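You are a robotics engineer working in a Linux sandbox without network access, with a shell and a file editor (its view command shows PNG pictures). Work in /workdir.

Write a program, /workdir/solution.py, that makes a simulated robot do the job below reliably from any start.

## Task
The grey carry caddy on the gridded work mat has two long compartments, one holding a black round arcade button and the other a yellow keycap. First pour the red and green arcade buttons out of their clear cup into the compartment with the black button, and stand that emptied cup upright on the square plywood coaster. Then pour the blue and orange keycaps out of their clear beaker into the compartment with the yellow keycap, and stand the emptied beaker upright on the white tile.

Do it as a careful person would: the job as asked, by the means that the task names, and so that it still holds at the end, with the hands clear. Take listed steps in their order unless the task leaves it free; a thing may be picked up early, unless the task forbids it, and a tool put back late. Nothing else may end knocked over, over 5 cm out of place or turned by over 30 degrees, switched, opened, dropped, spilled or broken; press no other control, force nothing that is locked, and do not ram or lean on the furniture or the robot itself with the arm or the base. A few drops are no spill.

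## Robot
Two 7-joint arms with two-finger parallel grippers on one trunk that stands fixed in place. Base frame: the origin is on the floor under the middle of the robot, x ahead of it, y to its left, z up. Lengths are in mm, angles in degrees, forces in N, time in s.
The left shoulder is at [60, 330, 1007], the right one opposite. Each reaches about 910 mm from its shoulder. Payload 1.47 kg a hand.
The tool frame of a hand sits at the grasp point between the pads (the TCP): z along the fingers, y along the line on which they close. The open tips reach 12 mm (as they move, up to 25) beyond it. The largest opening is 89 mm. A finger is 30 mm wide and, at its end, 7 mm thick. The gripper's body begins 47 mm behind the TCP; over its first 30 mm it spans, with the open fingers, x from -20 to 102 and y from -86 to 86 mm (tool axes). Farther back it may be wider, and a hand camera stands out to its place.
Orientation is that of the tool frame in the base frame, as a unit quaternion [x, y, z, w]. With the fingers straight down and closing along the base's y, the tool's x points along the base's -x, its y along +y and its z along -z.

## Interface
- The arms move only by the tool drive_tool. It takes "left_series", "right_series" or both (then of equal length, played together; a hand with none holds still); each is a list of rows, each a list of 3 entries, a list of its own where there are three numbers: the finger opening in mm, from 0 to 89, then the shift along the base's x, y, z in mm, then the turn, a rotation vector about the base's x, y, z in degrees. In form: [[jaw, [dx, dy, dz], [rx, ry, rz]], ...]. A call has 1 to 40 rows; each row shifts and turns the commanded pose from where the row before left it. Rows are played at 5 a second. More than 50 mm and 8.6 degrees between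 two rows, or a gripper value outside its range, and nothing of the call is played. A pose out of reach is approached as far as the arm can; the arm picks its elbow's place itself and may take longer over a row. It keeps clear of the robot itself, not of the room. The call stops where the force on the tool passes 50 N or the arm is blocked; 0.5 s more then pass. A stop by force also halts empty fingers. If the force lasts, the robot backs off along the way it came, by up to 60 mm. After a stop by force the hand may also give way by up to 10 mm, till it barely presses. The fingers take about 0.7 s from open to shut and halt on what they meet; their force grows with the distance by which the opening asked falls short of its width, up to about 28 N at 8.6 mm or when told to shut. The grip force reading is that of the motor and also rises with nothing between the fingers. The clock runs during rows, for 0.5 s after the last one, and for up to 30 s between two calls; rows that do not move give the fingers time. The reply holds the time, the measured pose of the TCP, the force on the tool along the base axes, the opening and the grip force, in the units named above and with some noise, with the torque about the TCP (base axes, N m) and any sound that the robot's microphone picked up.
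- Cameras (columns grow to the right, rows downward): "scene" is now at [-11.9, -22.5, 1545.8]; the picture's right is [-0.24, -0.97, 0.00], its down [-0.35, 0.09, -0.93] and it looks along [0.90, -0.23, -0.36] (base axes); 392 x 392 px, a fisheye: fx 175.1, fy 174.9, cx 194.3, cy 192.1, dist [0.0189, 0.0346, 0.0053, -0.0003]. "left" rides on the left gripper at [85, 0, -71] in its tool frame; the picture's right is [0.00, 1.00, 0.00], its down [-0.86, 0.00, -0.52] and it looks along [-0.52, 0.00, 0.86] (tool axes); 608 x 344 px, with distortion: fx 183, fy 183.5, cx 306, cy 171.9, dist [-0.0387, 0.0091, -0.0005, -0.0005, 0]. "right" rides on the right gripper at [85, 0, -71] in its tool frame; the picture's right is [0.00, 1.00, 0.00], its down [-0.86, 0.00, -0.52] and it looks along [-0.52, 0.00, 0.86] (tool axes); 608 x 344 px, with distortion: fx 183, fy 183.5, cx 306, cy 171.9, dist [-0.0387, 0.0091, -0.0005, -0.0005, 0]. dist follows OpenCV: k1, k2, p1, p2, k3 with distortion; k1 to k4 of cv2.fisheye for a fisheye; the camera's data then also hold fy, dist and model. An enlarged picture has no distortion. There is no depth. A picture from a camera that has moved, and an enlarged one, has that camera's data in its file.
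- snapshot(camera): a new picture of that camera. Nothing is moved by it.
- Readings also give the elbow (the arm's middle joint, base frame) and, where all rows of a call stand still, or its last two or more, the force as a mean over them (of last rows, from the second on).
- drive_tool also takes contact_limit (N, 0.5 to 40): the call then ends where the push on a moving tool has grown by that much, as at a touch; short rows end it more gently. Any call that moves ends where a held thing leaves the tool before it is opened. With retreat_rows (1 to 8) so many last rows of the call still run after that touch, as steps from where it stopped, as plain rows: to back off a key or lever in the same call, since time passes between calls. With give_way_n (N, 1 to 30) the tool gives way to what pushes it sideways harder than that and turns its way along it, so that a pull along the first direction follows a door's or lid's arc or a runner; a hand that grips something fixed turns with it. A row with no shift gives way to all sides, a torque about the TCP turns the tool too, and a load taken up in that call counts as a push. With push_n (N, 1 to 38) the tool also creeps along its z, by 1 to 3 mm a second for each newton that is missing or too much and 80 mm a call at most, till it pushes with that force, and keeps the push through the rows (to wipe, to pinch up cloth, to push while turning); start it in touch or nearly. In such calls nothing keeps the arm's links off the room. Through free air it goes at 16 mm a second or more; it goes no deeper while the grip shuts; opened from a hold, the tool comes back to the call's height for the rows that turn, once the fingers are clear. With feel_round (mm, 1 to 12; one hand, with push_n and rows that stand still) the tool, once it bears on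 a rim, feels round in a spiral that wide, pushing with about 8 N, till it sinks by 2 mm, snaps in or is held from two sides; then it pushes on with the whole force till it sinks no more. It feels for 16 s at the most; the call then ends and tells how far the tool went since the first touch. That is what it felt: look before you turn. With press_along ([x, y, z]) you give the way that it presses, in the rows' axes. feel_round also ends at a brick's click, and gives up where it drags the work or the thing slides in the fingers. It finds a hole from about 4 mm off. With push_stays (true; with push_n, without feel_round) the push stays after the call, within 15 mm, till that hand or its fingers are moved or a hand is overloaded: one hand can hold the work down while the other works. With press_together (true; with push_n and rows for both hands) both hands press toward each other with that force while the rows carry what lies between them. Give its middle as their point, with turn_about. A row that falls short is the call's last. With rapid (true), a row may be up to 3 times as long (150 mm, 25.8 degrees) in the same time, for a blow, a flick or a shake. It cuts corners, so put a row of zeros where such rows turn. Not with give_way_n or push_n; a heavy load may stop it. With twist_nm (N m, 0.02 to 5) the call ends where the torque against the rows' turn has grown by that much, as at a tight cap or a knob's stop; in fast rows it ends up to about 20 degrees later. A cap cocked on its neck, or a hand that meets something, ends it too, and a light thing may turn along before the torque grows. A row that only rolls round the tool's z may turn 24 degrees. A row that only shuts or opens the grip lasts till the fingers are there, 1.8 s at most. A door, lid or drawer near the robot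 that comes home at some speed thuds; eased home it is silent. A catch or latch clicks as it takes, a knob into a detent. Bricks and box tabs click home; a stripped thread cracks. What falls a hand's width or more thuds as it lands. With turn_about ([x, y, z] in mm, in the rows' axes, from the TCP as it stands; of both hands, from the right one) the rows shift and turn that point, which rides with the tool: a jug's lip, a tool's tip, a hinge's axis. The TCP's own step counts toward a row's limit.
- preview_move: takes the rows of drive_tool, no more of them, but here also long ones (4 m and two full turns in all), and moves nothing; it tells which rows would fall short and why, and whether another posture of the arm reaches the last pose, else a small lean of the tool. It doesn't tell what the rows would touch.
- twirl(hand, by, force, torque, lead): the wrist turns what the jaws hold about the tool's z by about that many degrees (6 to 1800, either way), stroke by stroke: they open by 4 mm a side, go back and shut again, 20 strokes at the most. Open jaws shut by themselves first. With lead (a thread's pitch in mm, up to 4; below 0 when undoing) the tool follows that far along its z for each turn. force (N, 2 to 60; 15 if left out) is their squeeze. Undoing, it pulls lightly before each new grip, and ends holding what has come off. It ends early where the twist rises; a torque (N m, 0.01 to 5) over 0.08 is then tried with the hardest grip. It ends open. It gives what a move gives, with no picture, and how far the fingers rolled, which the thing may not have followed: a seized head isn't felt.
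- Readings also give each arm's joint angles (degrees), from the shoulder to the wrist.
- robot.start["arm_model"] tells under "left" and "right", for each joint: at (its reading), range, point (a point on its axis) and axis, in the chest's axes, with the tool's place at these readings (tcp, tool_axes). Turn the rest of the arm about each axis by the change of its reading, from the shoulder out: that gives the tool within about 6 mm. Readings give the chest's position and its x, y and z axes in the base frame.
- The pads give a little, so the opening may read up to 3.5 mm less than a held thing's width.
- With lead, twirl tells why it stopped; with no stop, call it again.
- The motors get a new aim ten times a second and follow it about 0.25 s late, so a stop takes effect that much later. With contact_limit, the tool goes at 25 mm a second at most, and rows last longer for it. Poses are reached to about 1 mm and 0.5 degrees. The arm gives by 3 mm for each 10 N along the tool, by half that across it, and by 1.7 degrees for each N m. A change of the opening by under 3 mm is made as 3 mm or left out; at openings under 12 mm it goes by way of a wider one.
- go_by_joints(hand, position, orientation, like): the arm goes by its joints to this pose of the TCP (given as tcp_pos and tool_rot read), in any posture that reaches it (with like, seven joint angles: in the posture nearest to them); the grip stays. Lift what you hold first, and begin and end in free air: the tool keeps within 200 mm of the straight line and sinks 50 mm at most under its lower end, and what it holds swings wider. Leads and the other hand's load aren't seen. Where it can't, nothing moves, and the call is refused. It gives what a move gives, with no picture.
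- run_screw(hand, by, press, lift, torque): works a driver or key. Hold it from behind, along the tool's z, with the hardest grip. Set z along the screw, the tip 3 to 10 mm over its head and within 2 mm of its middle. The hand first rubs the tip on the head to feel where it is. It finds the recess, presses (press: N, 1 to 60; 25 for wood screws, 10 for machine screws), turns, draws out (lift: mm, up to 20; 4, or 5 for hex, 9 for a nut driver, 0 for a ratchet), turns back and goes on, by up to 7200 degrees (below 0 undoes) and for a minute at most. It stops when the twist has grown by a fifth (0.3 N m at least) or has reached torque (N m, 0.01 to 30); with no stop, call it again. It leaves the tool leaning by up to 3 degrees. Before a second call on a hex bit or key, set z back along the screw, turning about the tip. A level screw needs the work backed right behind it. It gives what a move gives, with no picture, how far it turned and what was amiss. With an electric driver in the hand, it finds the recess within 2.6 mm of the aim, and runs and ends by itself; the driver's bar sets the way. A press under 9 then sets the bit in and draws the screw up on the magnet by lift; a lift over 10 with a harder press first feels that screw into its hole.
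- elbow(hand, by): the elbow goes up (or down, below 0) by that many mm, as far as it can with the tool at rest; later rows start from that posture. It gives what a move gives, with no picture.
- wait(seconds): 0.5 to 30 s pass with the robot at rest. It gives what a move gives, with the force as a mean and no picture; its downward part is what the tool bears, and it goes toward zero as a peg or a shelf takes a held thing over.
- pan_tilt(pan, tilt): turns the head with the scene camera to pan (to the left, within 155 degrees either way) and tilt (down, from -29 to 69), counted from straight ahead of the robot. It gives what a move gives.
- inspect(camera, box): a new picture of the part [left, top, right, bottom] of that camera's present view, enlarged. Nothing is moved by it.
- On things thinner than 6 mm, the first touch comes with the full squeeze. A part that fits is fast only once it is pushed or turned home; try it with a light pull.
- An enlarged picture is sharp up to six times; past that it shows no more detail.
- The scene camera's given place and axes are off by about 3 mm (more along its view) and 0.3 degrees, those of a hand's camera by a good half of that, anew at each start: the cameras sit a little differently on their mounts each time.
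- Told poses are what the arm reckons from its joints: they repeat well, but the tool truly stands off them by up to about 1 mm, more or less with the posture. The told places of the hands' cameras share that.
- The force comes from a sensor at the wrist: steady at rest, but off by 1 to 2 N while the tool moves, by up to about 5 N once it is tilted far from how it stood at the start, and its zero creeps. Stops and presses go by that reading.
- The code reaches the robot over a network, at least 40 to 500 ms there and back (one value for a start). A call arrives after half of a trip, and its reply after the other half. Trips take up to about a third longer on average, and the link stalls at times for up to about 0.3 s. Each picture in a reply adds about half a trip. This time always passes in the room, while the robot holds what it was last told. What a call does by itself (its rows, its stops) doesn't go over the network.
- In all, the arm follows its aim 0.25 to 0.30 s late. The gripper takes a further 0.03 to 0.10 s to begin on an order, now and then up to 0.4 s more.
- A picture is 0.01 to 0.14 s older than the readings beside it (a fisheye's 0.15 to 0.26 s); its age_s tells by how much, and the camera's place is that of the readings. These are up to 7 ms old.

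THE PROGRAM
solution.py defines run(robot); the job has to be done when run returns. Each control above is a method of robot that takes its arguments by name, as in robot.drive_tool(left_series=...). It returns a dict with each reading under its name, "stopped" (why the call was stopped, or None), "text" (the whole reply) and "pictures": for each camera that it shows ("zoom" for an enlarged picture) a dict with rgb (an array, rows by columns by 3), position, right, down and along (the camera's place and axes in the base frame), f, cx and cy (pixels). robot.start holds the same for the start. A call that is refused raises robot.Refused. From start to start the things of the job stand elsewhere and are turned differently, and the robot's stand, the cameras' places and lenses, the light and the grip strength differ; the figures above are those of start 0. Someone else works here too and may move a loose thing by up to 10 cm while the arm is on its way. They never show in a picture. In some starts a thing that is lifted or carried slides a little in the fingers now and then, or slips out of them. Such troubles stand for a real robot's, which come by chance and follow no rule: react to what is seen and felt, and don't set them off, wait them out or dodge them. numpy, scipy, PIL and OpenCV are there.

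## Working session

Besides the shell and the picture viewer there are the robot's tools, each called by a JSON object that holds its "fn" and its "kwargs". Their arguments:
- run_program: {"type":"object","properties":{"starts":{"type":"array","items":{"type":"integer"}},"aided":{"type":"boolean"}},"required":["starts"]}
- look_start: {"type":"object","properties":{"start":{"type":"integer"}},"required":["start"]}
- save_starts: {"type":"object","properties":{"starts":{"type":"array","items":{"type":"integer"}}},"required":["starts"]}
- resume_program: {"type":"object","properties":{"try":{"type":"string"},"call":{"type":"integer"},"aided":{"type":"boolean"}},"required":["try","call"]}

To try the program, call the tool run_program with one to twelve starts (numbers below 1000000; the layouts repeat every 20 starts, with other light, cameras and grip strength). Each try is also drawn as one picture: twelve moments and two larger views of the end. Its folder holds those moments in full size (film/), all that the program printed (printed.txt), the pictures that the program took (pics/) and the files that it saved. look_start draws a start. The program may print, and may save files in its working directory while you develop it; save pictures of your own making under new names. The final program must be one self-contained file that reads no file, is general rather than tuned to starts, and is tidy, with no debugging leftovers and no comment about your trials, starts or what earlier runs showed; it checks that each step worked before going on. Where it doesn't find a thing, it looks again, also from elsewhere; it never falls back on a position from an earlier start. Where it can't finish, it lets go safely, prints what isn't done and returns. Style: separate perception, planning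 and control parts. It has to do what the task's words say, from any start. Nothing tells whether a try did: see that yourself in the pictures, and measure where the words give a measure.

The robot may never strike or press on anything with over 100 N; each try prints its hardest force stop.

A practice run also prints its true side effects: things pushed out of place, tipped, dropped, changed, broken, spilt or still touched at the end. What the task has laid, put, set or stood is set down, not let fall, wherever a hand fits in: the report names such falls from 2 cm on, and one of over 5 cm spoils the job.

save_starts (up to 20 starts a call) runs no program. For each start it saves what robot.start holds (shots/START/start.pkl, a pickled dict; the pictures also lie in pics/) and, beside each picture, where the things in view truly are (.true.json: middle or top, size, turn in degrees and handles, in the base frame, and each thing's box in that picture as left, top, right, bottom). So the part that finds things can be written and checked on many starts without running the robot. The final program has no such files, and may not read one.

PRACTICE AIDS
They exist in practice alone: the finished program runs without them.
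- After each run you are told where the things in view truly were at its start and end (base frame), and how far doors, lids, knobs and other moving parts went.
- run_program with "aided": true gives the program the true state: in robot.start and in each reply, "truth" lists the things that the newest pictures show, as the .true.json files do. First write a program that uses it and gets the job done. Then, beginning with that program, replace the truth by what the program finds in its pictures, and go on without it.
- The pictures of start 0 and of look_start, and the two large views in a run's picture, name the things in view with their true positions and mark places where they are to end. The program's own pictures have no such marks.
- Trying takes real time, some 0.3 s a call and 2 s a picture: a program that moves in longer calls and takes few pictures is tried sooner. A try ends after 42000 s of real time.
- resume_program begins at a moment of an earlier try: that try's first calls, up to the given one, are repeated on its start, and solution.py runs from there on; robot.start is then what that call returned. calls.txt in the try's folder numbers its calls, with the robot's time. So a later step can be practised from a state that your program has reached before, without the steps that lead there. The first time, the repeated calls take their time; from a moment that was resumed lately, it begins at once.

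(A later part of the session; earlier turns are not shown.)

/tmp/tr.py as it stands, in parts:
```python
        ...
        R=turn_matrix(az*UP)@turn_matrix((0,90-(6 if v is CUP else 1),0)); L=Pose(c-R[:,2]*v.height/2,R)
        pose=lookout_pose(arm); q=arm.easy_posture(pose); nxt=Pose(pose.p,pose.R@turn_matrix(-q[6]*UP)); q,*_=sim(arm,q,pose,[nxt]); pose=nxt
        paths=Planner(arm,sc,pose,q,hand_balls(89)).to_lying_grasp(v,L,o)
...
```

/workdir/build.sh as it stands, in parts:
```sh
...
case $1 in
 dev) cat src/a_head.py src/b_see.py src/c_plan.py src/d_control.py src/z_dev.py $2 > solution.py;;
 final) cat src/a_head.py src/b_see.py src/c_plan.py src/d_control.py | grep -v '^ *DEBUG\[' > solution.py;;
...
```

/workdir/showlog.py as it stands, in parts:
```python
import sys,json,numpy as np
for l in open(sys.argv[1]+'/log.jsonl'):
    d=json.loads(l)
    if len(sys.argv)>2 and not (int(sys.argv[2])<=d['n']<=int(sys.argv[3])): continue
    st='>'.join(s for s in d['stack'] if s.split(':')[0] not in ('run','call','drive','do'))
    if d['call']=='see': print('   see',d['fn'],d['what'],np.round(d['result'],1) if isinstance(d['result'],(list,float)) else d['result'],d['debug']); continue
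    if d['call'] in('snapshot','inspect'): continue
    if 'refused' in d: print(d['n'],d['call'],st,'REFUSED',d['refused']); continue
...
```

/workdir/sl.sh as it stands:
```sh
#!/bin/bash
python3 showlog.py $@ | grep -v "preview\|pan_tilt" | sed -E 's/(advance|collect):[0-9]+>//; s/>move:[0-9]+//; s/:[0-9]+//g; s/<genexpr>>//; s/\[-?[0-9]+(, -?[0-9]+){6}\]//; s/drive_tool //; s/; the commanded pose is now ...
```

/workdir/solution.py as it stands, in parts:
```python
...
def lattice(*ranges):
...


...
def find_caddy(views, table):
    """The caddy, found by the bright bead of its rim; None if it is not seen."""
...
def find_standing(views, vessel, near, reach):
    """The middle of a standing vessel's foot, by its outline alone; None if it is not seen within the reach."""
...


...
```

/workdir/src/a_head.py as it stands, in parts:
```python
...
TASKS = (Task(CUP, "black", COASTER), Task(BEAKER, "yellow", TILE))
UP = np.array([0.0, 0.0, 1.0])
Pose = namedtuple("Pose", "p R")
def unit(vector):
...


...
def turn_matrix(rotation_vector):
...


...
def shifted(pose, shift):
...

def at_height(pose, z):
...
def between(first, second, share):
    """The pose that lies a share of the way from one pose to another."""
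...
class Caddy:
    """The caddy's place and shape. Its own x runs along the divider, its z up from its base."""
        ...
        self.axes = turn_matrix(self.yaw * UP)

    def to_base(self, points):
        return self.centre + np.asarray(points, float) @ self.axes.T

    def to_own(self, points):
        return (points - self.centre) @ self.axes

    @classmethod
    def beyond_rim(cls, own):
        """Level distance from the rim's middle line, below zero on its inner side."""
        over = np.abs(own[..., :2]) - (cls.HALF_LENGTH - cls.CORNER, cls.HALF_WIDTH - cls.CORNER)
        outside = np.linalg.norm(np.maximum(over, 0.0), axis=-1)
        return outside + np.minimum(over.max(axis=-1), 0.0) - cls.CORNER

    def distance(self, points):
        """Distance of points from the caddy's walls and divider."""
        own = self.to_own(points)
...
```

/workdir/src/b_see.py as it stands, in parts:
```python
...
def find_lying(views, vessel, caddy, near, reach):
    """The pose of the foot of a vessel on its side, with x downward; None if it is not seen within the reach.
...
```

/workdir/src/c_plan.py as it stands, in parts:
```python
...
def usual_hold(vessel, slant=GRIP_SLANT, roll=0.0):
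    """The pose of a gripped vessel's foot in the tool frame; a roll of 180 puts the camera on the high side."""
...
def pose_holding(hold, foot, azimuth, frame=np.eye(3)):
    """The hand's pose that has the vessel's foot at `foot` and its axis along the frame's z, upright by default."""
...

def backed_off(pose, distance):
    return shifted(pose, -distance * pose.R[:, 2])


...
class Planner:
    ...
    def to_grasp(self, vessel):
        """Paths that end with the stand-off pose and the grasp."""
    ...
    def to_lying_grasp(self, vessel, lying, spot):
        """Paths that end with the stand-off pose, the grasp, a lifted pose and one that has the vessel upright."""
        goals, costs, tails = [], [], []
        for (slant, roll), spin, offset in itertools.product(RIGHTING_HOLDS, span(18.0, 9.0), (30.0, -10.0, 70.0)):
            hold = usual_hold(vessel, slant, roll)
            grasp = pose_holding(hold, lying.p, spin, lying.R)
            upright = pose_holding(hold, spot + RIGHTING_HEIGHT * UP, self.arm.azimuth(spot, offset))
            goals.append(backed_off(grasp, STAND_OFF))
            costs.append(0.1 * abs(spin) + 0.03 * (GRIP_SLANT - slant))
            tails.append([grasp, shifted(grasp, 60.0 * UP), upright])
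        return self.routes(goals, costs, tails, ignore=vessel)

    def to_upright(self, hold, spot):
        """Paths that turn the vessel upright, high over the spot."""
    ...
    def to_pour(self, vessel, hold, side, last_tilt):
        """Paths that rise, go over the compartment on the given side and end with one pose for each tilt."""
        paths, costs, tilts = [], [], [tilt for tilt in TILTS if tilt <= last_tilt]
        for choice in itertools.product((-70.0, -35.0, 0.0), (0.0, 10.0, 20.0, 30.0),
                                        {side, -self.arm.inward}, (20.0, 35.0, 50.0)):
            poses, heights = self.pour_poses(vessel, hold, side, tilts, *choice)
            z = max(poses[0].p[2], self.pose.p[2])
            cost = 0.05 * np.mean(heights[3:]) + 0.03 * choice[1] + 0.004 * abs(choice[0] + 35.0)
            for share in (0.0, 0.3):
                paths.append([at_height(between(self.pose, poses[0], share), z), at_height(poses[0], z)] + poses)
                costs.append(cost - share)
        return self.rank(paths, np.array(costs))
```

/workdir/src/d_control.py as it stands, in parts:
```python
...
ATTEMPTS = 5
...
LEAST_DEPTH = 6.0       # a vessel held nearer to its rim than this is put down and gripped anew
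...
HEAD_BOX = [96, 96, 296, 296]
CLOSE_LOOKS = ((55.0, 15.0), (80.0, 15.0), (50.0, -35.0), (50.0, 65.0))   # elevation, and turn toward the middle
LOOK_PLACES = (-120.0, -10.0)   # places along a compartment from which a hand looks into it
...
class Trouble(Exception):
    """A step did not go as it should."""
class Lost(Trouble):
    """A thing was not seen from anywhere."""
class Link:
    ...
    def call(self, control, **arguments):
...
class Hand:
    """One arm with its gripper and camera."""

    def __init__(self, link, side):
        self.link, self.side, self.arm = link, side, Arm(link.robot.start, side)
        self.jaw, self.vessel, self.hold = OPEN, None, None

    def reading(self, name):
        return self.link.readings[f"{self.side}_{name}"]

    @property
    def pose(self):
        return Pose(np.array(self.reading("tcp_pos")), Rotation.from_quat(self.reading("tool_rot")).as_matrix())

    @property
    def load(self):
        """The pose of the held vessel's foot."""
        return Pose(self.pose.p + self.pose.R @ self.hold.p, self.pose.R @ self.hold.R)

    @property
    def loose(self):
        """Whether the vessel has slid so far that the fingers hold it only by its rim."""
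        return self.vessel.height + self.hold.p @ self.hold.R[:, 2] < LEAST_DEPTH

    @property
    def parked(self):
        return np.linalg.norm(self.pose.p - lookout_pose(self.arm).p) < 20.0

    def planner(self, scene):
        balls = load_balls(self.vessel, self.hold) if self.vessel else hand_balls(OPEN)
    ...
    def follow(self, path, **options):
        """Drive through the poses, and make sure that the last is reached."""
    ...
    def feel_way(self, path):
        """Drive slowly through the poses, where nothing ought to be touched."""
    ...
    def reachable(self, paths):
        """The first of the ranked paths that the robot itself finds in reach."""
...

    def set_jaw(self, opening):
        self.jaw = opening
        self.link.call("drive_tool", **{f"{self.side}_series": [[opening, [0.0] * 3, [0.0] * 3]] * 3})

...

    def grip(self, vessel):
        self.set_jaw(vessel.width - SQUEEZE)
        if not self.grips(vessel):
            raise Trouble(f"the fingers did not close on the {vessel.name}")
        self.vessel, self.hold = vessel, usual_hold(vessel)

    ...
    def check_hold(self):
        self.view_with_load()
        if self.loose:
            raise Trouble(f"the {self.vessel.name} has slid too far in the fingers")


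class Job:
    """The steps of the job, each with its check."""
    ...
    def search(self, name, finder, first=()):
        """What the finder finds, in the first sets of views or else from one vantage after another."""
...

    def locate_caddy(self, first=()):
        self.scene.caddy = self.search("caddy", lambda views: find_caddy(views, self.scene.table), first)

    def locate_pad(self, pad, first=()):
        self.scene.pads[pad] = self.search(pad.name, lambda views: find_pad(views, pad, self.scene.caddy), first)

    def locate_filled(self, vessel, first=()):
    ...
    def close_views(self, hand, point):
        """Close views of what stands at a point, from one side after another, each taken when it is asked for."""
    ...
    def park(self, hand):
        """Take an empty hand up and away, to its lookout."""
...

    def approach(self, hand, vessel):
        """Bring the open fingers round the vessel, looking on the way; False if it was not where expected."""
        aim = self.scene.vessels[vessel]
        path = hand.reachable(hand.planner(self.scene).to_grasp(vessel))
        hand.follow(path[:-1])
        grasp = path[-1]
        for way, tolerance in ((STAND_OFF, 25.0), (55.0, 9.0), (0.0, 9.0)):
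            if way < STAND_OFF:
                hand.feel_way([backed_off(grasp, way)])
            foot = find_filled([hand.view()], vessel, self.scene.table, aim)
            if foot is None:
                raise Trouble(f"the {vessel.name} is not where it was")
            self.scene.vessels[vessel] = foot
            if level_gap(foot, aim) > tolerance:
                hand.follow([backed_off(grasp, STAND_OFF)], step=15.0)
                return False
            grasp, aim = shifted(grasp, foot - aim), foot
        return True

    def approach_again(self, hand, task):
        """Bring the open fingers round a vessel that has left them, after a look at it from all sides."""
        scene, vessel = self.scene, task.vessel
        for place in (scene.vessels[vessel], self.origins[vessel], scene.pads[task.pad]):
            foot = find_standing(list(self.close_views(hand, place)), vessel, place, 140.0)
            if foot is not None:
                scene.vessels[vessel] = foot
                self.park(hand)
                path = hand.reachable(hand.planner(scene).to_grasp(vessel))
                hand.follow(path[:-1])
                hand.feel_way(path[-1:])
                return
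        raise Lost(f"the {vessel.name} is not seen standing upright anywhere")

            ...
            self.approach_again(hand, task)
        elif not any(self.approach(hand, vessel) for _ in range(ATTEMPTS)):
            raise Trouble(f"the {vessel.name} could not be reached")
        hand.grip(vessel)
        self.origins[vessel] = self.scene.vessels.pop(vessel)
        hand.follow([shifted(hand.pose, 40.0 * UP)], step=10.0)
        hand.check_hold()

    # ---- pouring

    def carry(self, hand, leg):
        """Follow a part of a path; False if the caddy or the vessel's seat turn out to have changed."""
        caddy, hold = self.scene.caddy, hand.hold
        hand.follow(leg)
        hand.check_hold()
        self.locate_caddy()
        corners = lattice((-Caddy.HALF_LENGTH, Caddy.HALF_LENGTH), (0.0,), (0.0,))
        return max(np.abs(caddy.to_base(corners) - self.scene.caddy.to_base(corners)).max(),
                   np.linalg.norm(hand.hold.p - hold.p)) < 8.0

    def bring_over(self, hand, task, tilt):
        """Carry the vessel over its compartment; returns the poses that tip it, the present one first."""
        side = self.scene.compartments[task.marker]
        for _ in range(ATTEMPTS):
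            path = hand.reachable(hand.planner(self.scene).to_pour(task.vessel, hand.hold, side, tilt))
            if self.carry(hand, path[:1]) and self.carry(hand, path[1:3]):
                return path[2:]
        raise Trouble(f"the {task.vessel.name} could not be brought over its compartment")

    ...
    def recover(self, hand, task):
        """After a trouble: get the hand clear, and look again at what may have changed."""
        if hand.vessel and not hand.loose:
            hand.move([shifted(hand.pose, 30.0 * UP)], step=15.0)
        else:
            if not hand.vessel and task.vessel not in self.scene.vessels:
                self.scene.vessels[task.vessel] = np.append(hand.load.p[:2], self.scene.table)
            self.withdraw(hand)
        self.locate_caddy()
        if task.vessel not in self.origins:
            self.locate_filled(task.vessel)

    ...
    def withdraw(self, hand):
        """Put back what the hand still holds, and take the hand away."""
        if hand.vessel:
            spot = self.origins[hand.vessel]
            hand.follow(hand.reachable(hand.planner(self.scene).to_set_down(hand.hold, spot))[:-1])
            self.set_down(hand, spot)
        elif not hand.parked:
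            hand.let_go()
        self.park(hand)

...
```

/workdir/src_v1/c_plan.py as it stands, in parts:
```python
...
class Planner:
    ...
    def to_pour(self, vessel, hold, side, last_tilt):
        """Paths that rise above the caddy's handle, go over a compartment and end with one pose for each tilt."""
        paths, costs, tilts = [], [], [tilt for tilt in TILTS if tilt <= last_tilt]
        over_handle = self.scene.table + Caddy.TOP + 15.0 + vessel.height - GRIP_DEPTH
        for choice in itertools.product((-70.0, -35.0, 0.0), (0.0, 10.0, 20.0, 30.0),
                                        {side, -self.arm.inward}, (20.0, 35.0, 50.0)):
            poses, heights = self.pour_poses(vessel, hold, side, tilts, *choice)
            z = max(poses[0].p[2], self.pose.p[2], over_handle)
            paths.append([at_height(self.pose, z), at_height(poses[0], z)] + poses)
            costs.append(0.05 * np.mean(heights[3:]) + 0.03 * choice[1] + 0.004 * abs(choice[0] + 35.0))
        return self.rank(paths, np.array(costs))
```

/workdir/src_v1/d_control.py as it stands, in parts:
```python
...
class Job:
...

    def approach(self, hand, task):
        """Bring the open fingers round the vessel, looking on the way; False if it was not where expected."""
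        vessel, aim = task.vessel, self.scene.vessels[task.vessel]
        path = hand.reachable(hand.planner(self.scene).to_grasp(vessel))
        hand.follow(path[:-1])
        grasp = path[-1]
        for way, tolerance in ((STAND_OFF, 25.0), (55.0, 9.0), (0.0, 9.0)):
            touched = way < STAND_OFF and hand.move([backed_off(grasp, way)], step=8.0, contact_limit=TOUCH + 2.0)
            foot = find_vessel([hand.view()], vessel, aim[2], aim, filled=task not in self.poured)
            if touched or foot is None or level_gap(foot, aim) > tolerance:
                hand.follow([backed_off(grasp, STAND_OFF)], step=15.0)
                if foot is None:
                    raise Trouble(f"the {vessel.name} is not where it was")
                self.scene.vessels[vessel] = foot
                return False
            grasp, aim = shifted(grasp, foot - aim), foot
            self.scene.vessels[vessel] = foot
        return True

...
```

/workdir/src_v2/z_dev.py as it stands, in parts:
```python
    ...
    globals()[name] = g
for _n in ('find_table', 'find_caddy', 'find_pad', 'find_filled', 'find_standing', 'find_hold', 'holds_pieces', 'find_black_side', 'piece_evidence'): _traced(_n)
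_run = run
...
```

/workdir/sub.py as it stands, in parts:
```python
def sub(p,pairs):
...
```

```bash
cd /workdir && sed -i 's/turn_matrix(-q\[6\]\*UP)/turn_matrix(-q[6]*arm.inward*UP)/; s/m1<5/m1<8/; s/m<5/m<8/' /tmp/tr.py && python3 /tmp/tr.py 0 | grep -v " r at" ; for k in 1 2 3; do python3 /tmp/tr.py $k | grep "BAD\|NONE\|^[0-9.]*$"; done
```

```text
0 l at[786. 173.] az341 wall97 slant-0 cam1 spin18 room38 miss99 | up room32 miss73 gap38 low42 axz0.11 | down room9 miss17 gap25 low-1 axz1.00 BAD 1s
1 l at[541. 166.] az20 wall91 slant30 cam1 spin18 room50 miss2 | up room54 miss0 gap41 low43 axz0.09 | down room40 miss2 gap73 low-1 axz1.00  1s
2 l at[617.  33.] az223 wall96 slant15 cam1 spin-18 room37 miss0 | up room29 miss0 gap41 low44 axz0.07 | down room20 miss0 gap54 low-1 axz1.00  1s
3 l at[762. 263.] az238 wall88 NONE
4 l at[603. 300.] az237 wall102 slant-0 cam1 spin-18 room30 miss1 | up room21 miss1 gap42 low44 axz0.09 | down room19 miss0 gap25 low-1 axz1.00  1s
5 l at[626. 275.] az117 wall150 slant45 cam-1 spin0 room51 miss1 | up room64 miss0 gap85 low48 axz0.03 | down room49 miss1 gap47 low-1 axz1.00  1s
6 l at[682. 315.] az142 wall189 slant45 cam-1 spin0 room52 miss2 | up room50 miss0 gap91 low49 axz0.02 | down room49 miss0 gap47 low-1 axz1.00  1s
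7 l at[794. 228.] az291 wall227 slant-0 cam1 spin-18 room63 miss0 | up room55 miss2 gap95 low42 axz0.11 | down room48 miss0 gap25 low-1 axz1.00  1s
8 l at[578. 343.] az161 wall162 slant30 cam1 spin-0 room33 miss1 | up room35 miss0 gap63 low47 axz0.04 | down room29 miss1 gap39 low-1 axz1.00  1s
9 l at[687. 182.] az46 wall53 slant15 cam1 spin18 room65 miss1 | up room42 miss3 gap-0 low42 axz0.11 | down room35 miss4 gap54 low-1 axz1.00  1s
10 l at[779. 285.] az135 wall227 slant45 cam-1 spin0 room70 miss1 | up room69 miss0 gap93 low49 axz0.02 | down room68 miss0 gap47 low-1 axz1.00  1s
11 l at[788.  38.] az202 wall91 slant45 cam-1 spin18 room59 miss2 | up room67 miss0 gap41 low45 axz0.06 | down room66 miss0 gap47 low-1 axz1.00  1s
12 l at[808. 223.] az291 wall148 slant-0 cam1 spin-18 room54 miss1 | up room53 miss3 gap61 low42 axz0.11 | down room48 miss0 gap25 low-1 axz1.00  1s
13 l at[754. 301.] az265 wall175 slant-0 cam1 spin-9 room73 miss0 | up room51 miss1 gap82 low42 axz0.11 | down room46 miss0 gap25 low-1 axz1.00  1s
14 l at[778.  47.] az366 wall104 slant-0 cam1 spin18 room19 miss90 | up room-18 miss77 gap49 low44 axz0.08 | down room5 miss0 gap25 low-1 axz1.00 BAD 1s
15 l at[632. 279.] az101 wall204 slant30 cam1 spin-0 room79 miss0 | up room51 miss0 gap96 low49 axz0.03 | down room38 miss2 gap73 low-1 axz1.00  1s
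16 l at[618. 218.] az232 wall178 slant30 cam1 spin-0 room61 miss0 | up room56 miss1 gap62 low43 axz0.08 | down room44 miss0 gap73 low-1 axz1.00  1s
17 l at[663. 133.] az353 wall149 slant-0 cam1 spin0 room68 miss1 | up room54 miss2 gap81 low43 axz0.09 | down room49 miss0 gap25 low-1 axz1.00  1s
18 l at[727. 439.] az339 wall215 slant-0 cam1 spin0 room38 miss2 | up room45 miss5 gap95 low43 axz0.09 | down room40 miss0 gap25 low-1 axz1.00  1s
19 l at[609.  87.] az69 wall81 slant30 cam1 spin9 room68 miss1 | up room56 miss0 gap22 low46 axz0.05 | down room40 miss2 gap73 low-1 axz1.00  1s
87.5
0 r at[ 790. -272.] az47 wall96 slant-0 cam1 spin-18 room21 miss109 | up room21 miss87 gap39 low48 axz0.19 | down room-49 miss27 gap15 low-1 axz1.00 BAD 1s
6 l at[581. 267.] az278 wall141 NONE
7 l at[690.  79.] az311 wall77 NONE
15 l at[657. 201.] az304 wall126 slant-0 cam1 spin18 room34 miss126 | up room49 miss3 gap60 low42 axz0.11 | down room25 miss3 gap25 low-1 axz1.00 BAD 1s
90.0
1 r at[ 594. -276.] az93 wall99 NONE
4 r at[ 584. -153.] az151 wall99 slant45 cam1 spin18 room29 miss2 | up room47 miss0 gap43 low51 axz0.13 | down room50 miss8 gap73 low-1 axz1.00 BAD 1s
6 l at[534. 184.] az266 wall59 NONE
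10 l at[752. 198.] az348 wall140 slant-0 cam1 spin-9 room5 miss17 | up room25 miss63 gap65 low69 axz0.02 | down room30 miss3 gap25 low-1 axz1.00 BAD 1s
11 l at[842. 106.] az31 wall159 slant-0 cam1 spin18 room24 miss96 | up room-43 miss87 gap95 low44 axz0.08 | down room-34 miss2 gap25 low-1 axz1.00 BAD 1s
19 r at[ 653. -307.] az67 wall61 NONE
85.0
0 r at[ 909. -509.] az300 wall332 slant-0 cam1 spin-18 room23 miss97 | up room-35 miss87 gap83 low52 axz0.14 | down room-12 miss0 gap15 low-1 axz1.00 BAD 1s
4 l at[649. 315.] az256 wall117 NONE
8 r at[ 669. -147.] az36 wall76 NONE
13 r at[ 577. -162.] az329 wall40 NONE
90.0
```

```bash
cd /workdir && python3 - <<'E'
from sub import sub
sub('c_plan.py',[
("""            cost = 0.05 * np.mean(heights[3:]) + 0.03 * choice[1] + 0.004 * abs(choice[0] + 35.0)
            for share in (0.0, 0.3):
                paths.append([at_height(between(self.pose, poses[0], share), z), at_height(poses[0], z)] + poses)
                costs.append(cost - share)
""","""            paths.append([at_height(self.pose, z), at_height(poses[0], z)] + poses)
            costs.append(0.05 * np.mean(heights[3:]) + 0.03 * choice[1] + 0.004 * abs(choice[0] + 35.0))
"""),
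('''        """Paths that end with the stand-off pose, the grasp, a lifted pose and one that has the vessel upright."""
''','''        """Paths that end with the stand-off pose, the grasp, a lifted pose and one with the vessel upright."""
'''),
])
sub('a_head.py',[
("""    @classmethod
    def beyond_rim(""",'''    def shift_from(self, other):
        """How far its ends lie from those of a caddy at another place."""
        ends = np.outer((-1.0, 1.0), (self.HALF_LENGTH, 0.0, 0.0))
        return np.linalg.norm(self.to_base(ends) - other.to_base(ends), axis=1).max()

    @classmethod
    def beyond_rim('''),
])
sub('d_control.py',[
("CLOSE_LOOKS = ((55.0, 15.0), (80.0, 15.0),","CLOSE_LOOKS = ((55.0, 15.0), (68.0, 15.0),"),
(('    @property\n    def loose(','    @property\n    def parked('),'''    @property
    def upright(self):
        return self.load.R[2, 2] > 0.9

    @property
    def secure(self):
        """Whether the vessel is held upright in the usual way, and by more than its very rim."""
        axis = self.hold.R[:, 2]
        usual = axis @ usual_hold(self.vessel).R[:, 2] > 0.9
        return self.upright and usual and self.vessel.height + self.hold.p @ axis >= LEAST_DEPTH

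'''),
("    def set_jaw(",'''    def centre_wrist(self):
        """Roll the hand to the middle of its last joint's range."""
        roll = -self.arm.inward * self.reading("joint angles")[-1]
        self.follow([Pose(self.pose.p, self.pose.R @ turn_matrix(roll * UP))])

    def set_jaw('''),
("    def grip(self, vessel):","    def grip(self, vessel, hold):"),
("self.vessel, self.hold = vessel, usual_hold(vessel)","self.vessel, self.hold = vessel, hold"),
("        if self.loose:\n","        if not self.secure:\n"),
("""    def locate_caddy(self, first=()):
        self.scene.caddy = self.search("caddy", lambda views: find_caddy(views, self.scene.table), first)
""",'''    def locate_caddy(self, first=()):
        """Find the caddy; the place from the first and fullest look is kept unless it has clearly moved."""
        caddy = self.search("caddy", lambda views: find_caddy(views, self.scene.table), first)
        if self.scene.caddy is None or caddy.shift_from(self.scene.caddy) > 16.0:
            self.scene.caddy = caddy
'''),
(("    def approach_again(","    # ---- pouring"),'''    def find_loose(self, hand, task):
        """The pose of a vessel that has left the fingers, standing or lying, from a look at it from all sides."""
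        scene, vessel = self.scene, task.vessel
        for place in (scene.vessels[vessel], self.origins[vessel], scene.pads[task.pad]):
            views = list(self.close_views(hand, place))
            foot = find_standing(views, vessel, place, 140.0)
            if foot is not None:
                return Pose(foot, np.eye(3))
            lying = find_lying(views, vessel, scene.caddy, place, 170.0)
            if lying is not None:
                middle = lying.p + vessel.height / 2 * lying.R[:, 2] - vessel.rim * UP
                lying = find_lying(list(self.close_views(hand, middle)), vessel, scene.caddy, middle, 60.0)
            if lying is not None:
                return lying
        raise Lost(f"the {vessel.name} is not seen on the bench")

    def stand_up(self, hand, vessel, lying):
        """Pick up a vessel that lies on its side, and stand it where it stood at first."""
        hand.centre_wrist()
        paths = hand.planner(self.scene).to_lying_grasp(vessel, lying, self.origins[vessel])
        *way_there, grasp, lifted, _ = hand.reachable(paths)
        hand.follow(way_there)
        hand.feel_way([grasp])
        hand.grip(vessel, hold_of(lying, grasp))
        del self.scene.vessels[vessel]
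        hand.follow([lifted], step=10.0)
        self.withdraw(hand)

    def approach_again(self, hand, task):
        """Bring the open fingers round a vessel that has left them; False if it had to be stood up first."""
        vessel, found = task.vessel, self.find_loose(hand, task)
        self.scene.vessels[vessel] = np.append(found.p[:2], max(found.p[2], self.scene.table))
        self.park(hand)
        if found.R[2, 2] < 0.5:
            self.stand_up(hand, vessel, found)
            return False
        path = hand.reachable(hand.planner(self.scene).to_grasp(vessel))
        hand.follow(path[:-1])
        hand.feel_way(path[-1:])
        return True

    def pick_up(self, hand, task):
        vessel = task.vessel
        approach = self.approach_again if vessel in self.origins else self.approach
        if not any(approach(hand, task) for _ in range(ATTEMPTS)):
            raise Trouble(f"the {vessel.name} could not be reached")
        hand.grip(vessel, usual_hold(vessel))
        self.origins.setdefault(vessel, self.scene.vessels.pop(vessel))
        hand.follow([shifted(hand.pose, 40.0 * UP)], step=10.0)
        hand.check_hold()

'''),
('''    def approach(self, hand, vessel):
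        """Bring the open fingers round the vessel, looking on the way; False if it was not where expected."""
        aim = self.scene.vessels[vessel]
''','''    def approach(self, hand, task):
        """Bring the open fingers round the vessel, looking on the way; False if it was not where expected."""
        vessel, aim = task.vessel, self.scene.vessels[task.vessel]
'''),
(("        corners = lattice((-Caddy.HALF_LENGTH","\n    def bring_over("),"        return self.scene.caddy is caddy and np.linalg.norm(hand.hold.p - hold.p) < 8.0\n"),
("        if hand.vessel and not hand.loose:","        if hand.vessel and hand.secure:"),
("""            spot = self.origins[hand.vessel]
            hand.follow(""","""            spot = self.origins[hand.vessel]
            if not hand.upright:
                hand.follow(hand.reachable(hand.planner(self.scene).to_upright(hand.hold, spot)))
            hand.follow("""),
("        self.scene.vessels[vessel] = np.append(found.p[:2], max(found.p[2], self.scene.table))\n","        self.scene.vessels[vessel] = found.p\n"),
])
sub('c_plan.py',[
("def backed_off(",'''def hold_of(foot, hand):
    """The hold that a hand's pose gives on a vessel, whose x is taken to lie along the fingers."""
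    axis = foot.R[:, 2] @ hand.R
    beside = unit(np.cross(axis, UP))
    return Pose((foot.p - hand.p) @ hand.R, np.column_stack([np.cross(beside, axis), beside, axis]))


def backed_off('''),
])
s=open('src/z_dev.py').read().replace("'find_standing',","'find_standing', 'find_lying',")
open('src/z_dev.py','w').write(s)
E
cat > src/fault_c.py <<'E'

# ---- injected faults: each vessel is dropped once from a height, filled or emptied
import zlib
STATE = {}
_survey, _move = Job.survey, Hand.move
def survey(self):
    _survey(self); rng = np.random.default_rng(zlib.crc32(self.link.robot.start['pictures']['scene']['rgb'].tobytes()))
    STATE.update(job=self, rng=rng, when={t.vessel: rng.choice(['carry', 'hover_over']) for t in TASKS})
def move(self, path, step=30.0, turn_step=6.0, **options):
    names = [f.name for f in traceback.extract_stack()]
    if self.vessel and STATE['when'].get(self.vessel) in names:
        job, rng = STATE['job'], STATE['rng']; rows = self.rows(path, step, turn_step)
        pos = self.pose.p + np.cumsum([r[1] for r in rows], axis=0)
        ok = np.flatnonzero((Caddy.beyond_rim(job.scene.caddy.to_own(pos)) > 65) & (pos[:, 2] > 960))
        if len(ok):
            k = rng.choice(ok); print('FAULT drop', self.vessel.name, STATE['when'].pop(self.vessel), pos[k].round())
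            rows = [[r[0] if i < k else self.vessel.width + 3., r[1], r[2]] for i, r in enumerate(rows[:k + 3])]
            self.link.call('drive_tool', **{f'{self.side}_series': rows}); self.vessel = None
            raise Trouble('of a forced drop')
    return _move(self, path, step, turn_step, **options)
Job.survey, Hand.move = survey, move
E
./build.sh dev src/fault_c.py; python3 - <<'E'
import sys; sys.path.insert(0,'/workdir')
import solution as S, numpy as np
for sl,ro in S.RIGHTING_HOLDS:
    h=S.usual_hold(S.CUP,sl,ro); L=S.Pose(np.array([600.,10,850]),S.turn_matrix(40*S.UP)@S.turn_matrix((0,84.,0)))
    g=S.pose_holding(h,L.p,9.,L.R); k=S.hold_of(L,g); print(np.abs(k.p-h.p).max(),np.abs(k.R-h.R).max())
E
```

```text
3.715190106801508e-14 2.220446049250313e-16
4.973799150320701e-14 3.3306690738754696e-16
3.1210436496886404e-14 2.220446049250313e-16
1.669890029878456e-14 3.3306690738754696e-16
2.1316282072803006e-14 4.440892098500626e-16
```

{"fn": "run_program", "kwargs": {"starts": [1,4,8,12], "aided": true}}

```text
start 1: the program ran to its end; ended at 564 s after 273 calls; force stops 0; side effects: beaker tipped; beaker was dropped, not set down; picture: runs/018_start1/film.png
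truly, at the start (base frame, mm): empty measuring cup middle [617.0, -330.0, 856.0], turned -90.0 degrees; caddy top [662.0, -109.0, 817.0], turned 0.0 degrees; arcade button middle [617.0, -317.0, 827.0], turned -90.0 degrees; arcade button middle [617.0, -343.0, 827.0], turned -90.0 degrees; plywood coaster middle [582.0, -444.0, 815.0], turned 79.0 degrees; lab beaker middle [630.0, 210.0, 860.0], turned 0.0 degrees; caddy top [662.0, 8.0, 817.0], turned 0.0 degrees; transfer tile middle [521.0, 352.0, 816.0], turned 137.0 degrees
truly, at the end (base frame, mm): empty measuring cup middle [581.0, -444.0, 861.0], turned -110.0 degrees; caddy top [662.0, -109.0, 817.0], turned 0.0 degrees; plywood coaster middle [582.0, -444.0, 815.0], turned 79.0 degrees; lab beaker middle [710.0, 225.0, 847.0], turned -106.0 degrees; caddy top [662.0, 8.0, 817.0], turned 0.0 degrees; keycap middle [582.0, -5.0, 822.0], turned -180.0 degrees; transfer tile middle [521.0, 352.0, 816.0], turned 137.0 degrees
truly, parts that move: wide cabinet first drawer slides from 0 (shut) to 317 (open) mm: 0 at the start, 0 to 0 on the way, 0 at the end; middle cabinet first drawer slides from 0 (shut) to 383 (open) mm: 0 at the start, 0 to 0 on the way, 0 at the end; middle cabinet second drawer slides from 0 (shut) to 383 (open) mm: -0 at the start, -0 to -0 on the way, -0 at the end
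FAULT drop cup carry [ 612. -332.  995.]
Trying again, because of a forced drop.
Trying again, because the beaker has slid too far in the fingers.
FAULT drop beaker hover_over [ 595.  170. 1029.]
Trying again, because of a forced drop.
Trying again, because the fingers did not close on the beaker.
Trying again, because the fingers did not close on the beaker.
Giving up, because the fingers did not close on the beaker.
Not done: standing the beaker on the tile.

start 4: the program ran to its end; ended at 562 s after 295 calls; force stops 0; side effects: beaker tipped; beaker was dropped, not set down; picture: runs/018_start4/film.png
truly, at the start (base frame, mm): empty measuring cup middle [655.0, -208.0, 856.0], turned -90.0 degrees; caddy top [700.0, 13.0, 817.0], turned 0.0 degrees; arcade button middle [655.0, -195.0, 827.0], turned -90.0 degrees; arcade button middle [655.0, -221.0, 827.0], turned -90.0 degrees; plywood coaster middle [625.0, -366.0, 815.0], turned -109.0 degrees; lab beaker middle [668.0, 332.0, 860.0], turned 0.0 degrees; caddy top [700.0, 130.0, 817.0], turned 0.0 degrees; transfer tile middle [639.0, 482.0, 816.0], turned 151.0 degrees
truly, at the end (base frame, mm): empty measuring cup middle [630.0, -364.0, 861.0], turned -41.0 degrees; caddy top [700.0, 13.0, 817.0], turned 0.0 degrees; plywood coaster middle [625.0, -366.0, 815.0], turned -109.0 degrees; lab beaker middle [751.0, 353.0, 849.0], turned -84.0 degrees; caddy top [700.0, 130.0, 817.0], turned 0.0 degrees; transfer tile middle [639.0, 482.0, 816.0], turned 151.0 degrees
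truly, parts that move: wide cabinet first drawer slides from 0 (shut) to 317 (open) mm: 0 at the start, 0 to 0 on the way, 0 at the end; middle cabinet first drawer slides from 0 (shut) to 383 (open) mm: 0 at the start, 0 to 0 on the way, 0 at the end; middle cabinet second drawer slides from 0 (shut) to 383 (open) mm: -0 at the start, -0 to -0 on the way, -0 at the end
FAULT drop cup hover_over [ 688. -162.  987.]
Trying again, because of a forced drop.
FAULT drop beaker carry [665. 337. 973.]
Trying again, because of a forced drop.
Trying again, because the fingers did not close on the beaker.
Trying again, because the fingers did not close on the beaker.
Trying again, because the fingers did not close on the beaker.
Giving up, because the fingers did not close on the beaker.
Not done: pouring the beaker into the compartment with the yellow piece.
Not done: standing the beaker on the tile.

start 8: the program ran to its end; ended at 396 s after 253 calls; force stops 0; side effects: beaker tipped; beaker was dropped, not set down; picture: runs/018_start8/film.png
truly, at the start (base frame, mm): empty measuring cup middle [655.0, -225.0, 856.0], turned -90.0 degrees; caddy top [700.0, -4.0, 817.0], turned 0.0 degrees; arcade button middle [655.0, -212.0, 827.0], turned -90.0 degrees; arcade button middle [655.0, -238.0, 827.0], turned -90.0 degrees; plywood coaster middle [550.0, -178.0, 815.0], turned -91.0 degrees; lab beaker middle [668.0, 315.0, 860.0], turned 0.0 degrees; caddy top [700.0, 113.0, 817.0], turned 0.0 degrees; transfer tile middle [550.0, 462.0, 816.0], turned -55.0 degrees
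truly, at the end (base frame, mm): empty measuring cup middle [554.0, -173.0, 861.0], turned -81.0 degrees; caddy top [700.0, -4.0, 817.0], turned 0.0 degrees; arcade button middle [759.0, 36.0, 827.0], turned -105.0 degrees; plywood coaster middle [550.0, -178.0, 815.0], turned -90.0 degrees; lab beaker middle [713.0, 240.0, 850.0], turned 77.0 degrees; caddy top [700.0, 113.0, 817.0], turned 0.0 degrees; transfer tile middle [550.0, 462.0, 816.0], turned -55.0 degrees
truly, parts that move: wide cabinet first drawer slides from 0 (shut) to 317 (open) mm: 0 at the start, 0 to 0 on the way, 0 at the end; middle cabinet first drawer slides from 0 (shut) to 383 (open) mm: 0 at the start, 0 to 0 on the way, 0 at the end; middle cabinet second drawer slides from 0 (shut) to 383 (open) mm: -0 at the start, -0 to -0 on the way, -0 at the end
FAULT drop cup carry [ 650. -234.  969.]
Trying again, because of a forced drop.
FAULT drop beaker hover_over [ 626.  277. 1030.]
Trying again, because of a forced drop.
Trying again, because there is no free way for the left hand.
Trying again, because there is no free way for the left hand.
Trying again, because there is no free way for the left hand.
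Giving up, because there is no free way for the left hand.
Not done: standing the beaker on the tile.

start 12: the program ran to its end; ended at 291 s after 159 calls; force stops 0; side effects: none; picture: runs/018_start12/film.png
truly, at the start (base frame, mm): empty measuring cup middle [655.0, -330.0, 856.0], turned -90.0 degrees; caddy top [700.0, -109.0, 817.0], turned 0.0 degrees; arcade button middle [655.0, -317.0, 827.0], turned -90.0 degrees; arcade button middle [655.0, -343.0, 827.0], turned -90.0 degrees; plywood coaster middle [693.0, -452.0, 815.0], turned -33.0 degrees; lab beaker middle [668.0, 210.0, 860.0], turned 0.0 degrees; caddy top [700.0, 8.0, 817.0], turned 0.0 degrees; transfer tile middle [684.0, 343.0, 816.0], turned -34.0 degrees
truly, at the end (base frame, mm): empty measuring cup middle [693.0, -450.0, 861.0], turned -108.0 degrees; caddy top [700.0, -109.0, 817.0], turned 0.0 degrees; arcade button middle [599.0, -86.0, 827.0], turned -84.0 degrees; arcade button middle [633.0, -121.0, 827.0], turned 180.0 degrees; plywood coaster middle [693.0, -452.0, 815.0], turned -33.0 degrees; lab beaker middle [684.0, 341.0, 867.0], turned 49.0 degrees; caddy top [700.0, 8.0, 817.0], turned 0.0 degrees; keycap middle [579.0, -8.0, 822.0], turned 112.0 degrees; keycap middle [594.0, 14.0, 826.0], turned -142.0 degrees; transfer tile middle [684.0, 343.0, 816.0], turned -34.0 degrees
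truly, parts that move: wide cabinet first drawer slides from 0 (shut) to 317 (open) mm: 0 at the start, 0 to 0 on the way, 0 at the end; end cabinet first drawer slides from 0 (shut) to 383 (open) mm: 0 at the start, 0 to 0 on the way, 0 at the end; middle cabinet first drawer slides from 0 (shut) to 383 (open) mm: 0 at the start, 0 to 0 on the way, 0 at the end; middle cabinet second drawer slides from 0 (shut) to 383 (open) mm: -0 at the start, -0 to -0 on the way, -0 at the end
FAULT drop cup carry [ 649. -334.  967.]
Trying again, because of a forced drop.
FAULT drop beaker hover_over [ 688.  164. 1029.]
Trying again, because of a forced drop.
```

```bash
cd /workdir && ./sl.sh runs/018_start1 | grep -v "close_views\|park\|piece_ev\|find_caddy" | sed -n '14,32p;52,125p' | cut -c1-190
```

```text
   see find_filled ['cup'] [ 616. -329.  813.] {'score': [1.0, 0.47]}
16 pick_up>approach>feel_way>follow>move r 41.8 [612.6, -331.7, 876.9]  88.8 [0.2, -0.8, 0.4]
   see find_filled ['cup'] [ 618. -330.  813.] {'score': [1.0, 0.36]}
18 pick_up>grip>set_jaw r 44.5 [612.8, -332.1, 877.4]  73.2 [0.4, -1.1, 1.0]
19 pick_up>follow>move r 46.5 [612.4, -331.7, 917.2]  73.2 [0.6, -0.5, -0.5]
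   see find_hold ['cup'] [43.7  0.  48.2] {'score': 0.43, 'change': [2.0, 0.0, -1.0, -1.0]}
22 pour>bring_over>carry>follow r 50.1 [612.2, -332.1, 1020.7]  75.9 [0.4, -0.4, 0.1]
23 recover>withdraw>let_go>set_jaw r 52.1 [612.3, -331.9, 1020.8]  88.8 [0.3, -0.5, 0.1]
24 recover>withdraw>let_go>move r 54.4 [555.0, -379.4, 1094.4]  88.8 [0.7, -0.4, 0.1]
   see find_standing ['cup'] [ 614.8 -336.   813. ] {'score': [1.0, 0.56], 'each': [0.55, 0.59, 0.55, 0.53]}
46 pick_up>approach_again>follow>move r 88.3 [554.0, -386.3, 951.2]  88.8 [0.1, -0.6, 0.5]
47 pick_up>approach_again>feel_way>follow>move r 93.4 [611.3, -337.7, 876.3]  88.8 [0.3, -0.4, 0.3]
48 pick_up>grip>set_jaw r 95.5 [611.1, -338.4, 877.0]  73.2 [0.4, -1.1, 0.6]
49 pick_up>follow>move r 97.5 [611.0, -338.0, 916.6]  73.2 [-0.1, -0.3, -0.4]
   see find_hold ['cup'] [43.4  1.  47.4] {'score': 0.45, 'change': [1.0, 1.0, -1.0, 0.0]}
52 pour>bring_over>carry>follow>move r 101.0 [611.0, -339.2, 1020.6]  73.2 [0.6, -1.1, -0.3]
   see find_hold ['cup'] [41.2  1.  48.7] {'score': 0.43, 'change': [-2.0, 1.0, 1.0, 1.0]}
57 pour>bring_over>carry>follow>move r 108.2 [661.0, -120.5, 1020.4]  73.2 [0.3, -0.3, -0.2]
   see find_hold ['cup'] [42.2  1.  39.7] {'score': 0.39, 'change': [-1.0, 1.0, -8.0, 1.0]}
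89 missing_pieces>look_into>follow>move r 173.6 [505.4, -110.9, 1109.6]  88.8 [0.1, -0.2, 0.2]
95 pick_up>approach>follow>move l 183.1 [581.9, 269.9, 961.4]  88.8 [0.0, -0.1, 0.0]
   see find_filled ['beaker'] [631. 208. 813.] {'score': [1.0, 0.42]}
97 pick_up>approach>feel_way>follow>move l 186.9 [604.0, 241.5, 926.2]  88.8 [0.0, 0.3, -0.3]
   see find_filled ['beaker'] [631. 207. 813.] {'score': [1.0, 0.47]}
99 pick_up>approach>feel_way>follow>move l 190.9 [628.6, 210.1, 886.9]  88.8 [0.4, 0.2, -0.1]
   see find_filled ['beaker'] [630. 209. 813.] {'score': [1.0, 0.46]}
101 pick_up>grip>set_jaw l 193.5 [629.0, 210.4, 887.5]  69.1 [1.1, 0.6, 1.6]
102 pick_up>follow>move l 195.4 [628.8, 210.5, 927.2]  69.1 [0.3, -0.2, -1.2]
   see find_hold ['beaker'] [63.  -3.  69.6] {'score': 0.43, 'change': [18.0, -3.0, 10.0, -5.0]}
105 recover>withdraw>follow>move l 199.6 [634.3, 208.9, 932.1]  69.1 [0.6, 0.1, -0.9]
106 recover>withdraw>set_down>move l 203.0 [634.6, 208.3, 912.7]  69.1 [0.3, 0.0, 0.2] stopped in row 12 (left hand): the force on the tool changed by as much as was asked; the commanded pos
107 recover>withdraw>set_down>let_go>set_jaw l 204.8 [634.6, 208.3, 912.7]  88.8 [0.3, 0.1, 0.2]
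108 recover>withdraw>set_down>let_go>move l 207.4 [583.5, 254.0, 992.7]  88.8 [0.2, 0.1, 0.1]
   see find_standing ['beaker'] [628. 210. 813.] {'score': [1.0, 0.42], 'each': [0.45, 0.46, 0.35, 0.4]}
130 pick_up>approach_again>follow>move l 244.0 [581.1, 271.5, 961.2]  88.8 [0.2, -0.1, 0.2]
131 pick_up>approach_again>feel_way>follow>move l 249.1 [624.9, 211.9, 886.6]  88.8 [0.6, -0.6, 0.4]
132 pick_up>grip>set_jaw l 250.8 [625.2, 212.1, 887.0]  69.9 [1.2, 0.1, 1.3]
133 pick_up>follow>move l 252.8 [624.0, 212.4, 926.5]  69.9 [0.3, -0.2, -1.0]
   see find_hold ['beaker'] [47.5 -3.  55.5] {'score': 0.57, 'change': [-2.0, -3.0, 0.0, 0.0]}
136 pour>bring_over>carry>follow>move l 256.3 [624.9, 212.4, 1029.4]  69.7 [0.4, 0.0, -1.2]
   see find_hold ['beaker'] [49.5 -3.  54.5] {'score': 0.5, 'change': [0.0, -3.0, -1.0, 0.0]}
141 pour>bring_over>carry>follow>move l 263.4 [658.4, 21.3, 1029.1]  68.9 [0.6, -0.3, -1.3]
   see find_hold ['beaker'] [49.5 -3.  54.5] {'score': 0.46, 'change': [0.0, -3.0, -1.0, 0.0]}
146 pour>tip>follow>move l 276.8 [625.3, 23.3, 1001.2]  68.9 [0.5, 0.0, -1.2] None ['heard: thud, thud']
147 pour>tip>follow>move l 278.2 [621.2, 24.8, 1001.2]  68.9 [0.6, 0.1, -1.2]
148 wait pour>tip r 280.1 [500.2, -380.3, 1202.3]  88.8 [0.2, 0.0, 0.1]
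149 pour>tip>follow>move l 286.9 [657.2, 20.5, 1029.2]  68.9 [0.9, 0.1, -1.1]
   see find_hold ['beaker'] [49.5 -2.  54.5] {'score': 0.48, 'change': [0.0, -2.0, -1.0, 0.0]}
   see holds_pieces ['beaker'] False {'share': [0.0, 0.0]}
152 stand>hover_over>follow l 291.6 [594.9, 169.9, 974.2]  72.1 [0.5, 0.3, 0.1] None ['heard: thud']
153 recover>withdraw>let_go>set_jaw l 293.4 [594.7, 169.7, 973.8]  88.8 [0.5, 0.2, 0.3]
154 recover>withdraw>let_go>move l 295.9 [539.9, 221.0, 1048.5]  88.8 [0.3, 0.4, -0.1]
   see find_standing ['beaker'] None {'score': [1.0, 0.15], 'each': [0.21, 0.04, 0.15, 0.2]}
   see find_lying ['beaker'] [542.1 304.  842. ] {'score': [1.0, 0.34], 'both': [0.34, 0.07], 'az': 316.0}
   see find_lying ['beaker'] [479.4 364.3 842. ] {'score': [1.0, 0.38], 'both': [0.38, 0.27], 'az': 318.0}
187 pick_up>approach_again>stand_up>centre_wrist>follow>move l 362.4 [500.0, 380.1, 1201.7]  88.8 [0.1, 0.1, 0.3]
189 pick_up>approach_again>stand_up>follow>move l 367.6 [572.6, 282.3, 941.6]  88.8 [0.2, 0.1, 0.4]
190 pick_up>approach_again>stand_up>feel_way>follow>move l 373.7 [533.3, 315.4, 846.4]  88.8 [0.1, -0.4, 0.4]
191 pick_up>approach_again>stand_up>grip>set_jaw l 375.7 [533.6, 315.4, 847.0]  52.9 [1.3, -0.6, 2.4]
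192 recover>withdraw>let_go>set_jaw l 377.6 [533.1, 315.5, 846.6]  88.8 [0.1, 0.0, 0.4]
193 recover>withdraw>let_go>move l 380.2 [570.1, 280.7, 939.1]  88.8 [0.6, 0.0, 0.1]
   see find_standing ['beaker'] None {'score': [1.0, 0.16], 'each': [0.12, 0.19, 0.12, 0.21]}
   see find_lying ['beaker'] [472.9 318.6 842. ] {'score': [1.0, 0.43], 'both': [0.43, 0.33], 'az': 46.0}
   see find_lying ['beaker'] [473.3 318.8 842. ] {'score': [1.0, 0.45], 'both': [0.45, 0.32], 'az': 44.0}
226 pick_up>approach_again>stand_up>centre_wrist>follow>move l 453.2 [500.3, 380.1, 1202.3]  88.8 [0.6, -0.4, 0.2]
228 pick_up>approach_again>stand_up>follow>move l 457.6 [562.4, 405.5, 938.5]  88.8 [0.4, 0.0, 0.1]
229 pick_up>approach_again>stand_up>feel_way>follow>move l 462.8 [526.3, 368.8, 850.1]  88.8 [0.8, -0.5, 0.4]
230 pick_up>approach_again>stand_up>grip>set_jaw l 464.8 [526.4, 368.6, 849.7]  52.9 [0.2, -0.3, 0.1]
231 recover>withdraw>let_go>set_jaw l 466.9 [526.4, 368.6, 849.7]  88.8 [0.2, -0.4, 0.0]
232 recover>withdraw>let_go>move l 469.4 [563.1, 404.3, 942.2]  88.8 [0.8, 0.0, 0.0]
   see find_standing ['beaker'] None {'score': [1.0, 0.14], 'each': [0.07, 0.23, 0.18, 0.09]}
   see find_lying ['beaker'] [474.5 317.  842. ] {'score': [1.0, 0.44], 'both': [0.44, 0.32], 'az': 48.0}
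   see find_lying ['beaker'] [474.8 318.6 842. ] {'score': [1.0, 0.44], 'both': [0.44, 0.33], 'az': 46.0}
265 pick_up>approach_again>stand_up>centre_wrist>follow>move l 541.2 [500.7, 379.7, 1202.2]  88.8 [0.3, -0.4, 0.5]
267 pick_up>approach_again>stand_up>follow>move l 545.5 [560.8, 407.9, 941.0]  88.8 [0.1, 0.4, 0.4]
268 pick_up>approach_again>stand_up>feel_way>follow>move l 550.7 [524.9, 371.2, 848.3]  88.8 [1.0, 0.0, 0.3]
269 pick_up>approach_again>stand_up>grip>set_jaw l 552.6 [524.7, 371.4, 848.3]  52.9 [0.8, -0.1, -0.1]
270 withdraw>let_go>set_jaw l 554.6 [524.7, 371.4, 848.3]  88.8 [0.8, -0.1, -0.1]
271 withdraw>let_go>move l 557.2 [560.2, 407.9, 940.9]  88.8 [0.8, -0.3, -0.4]
```

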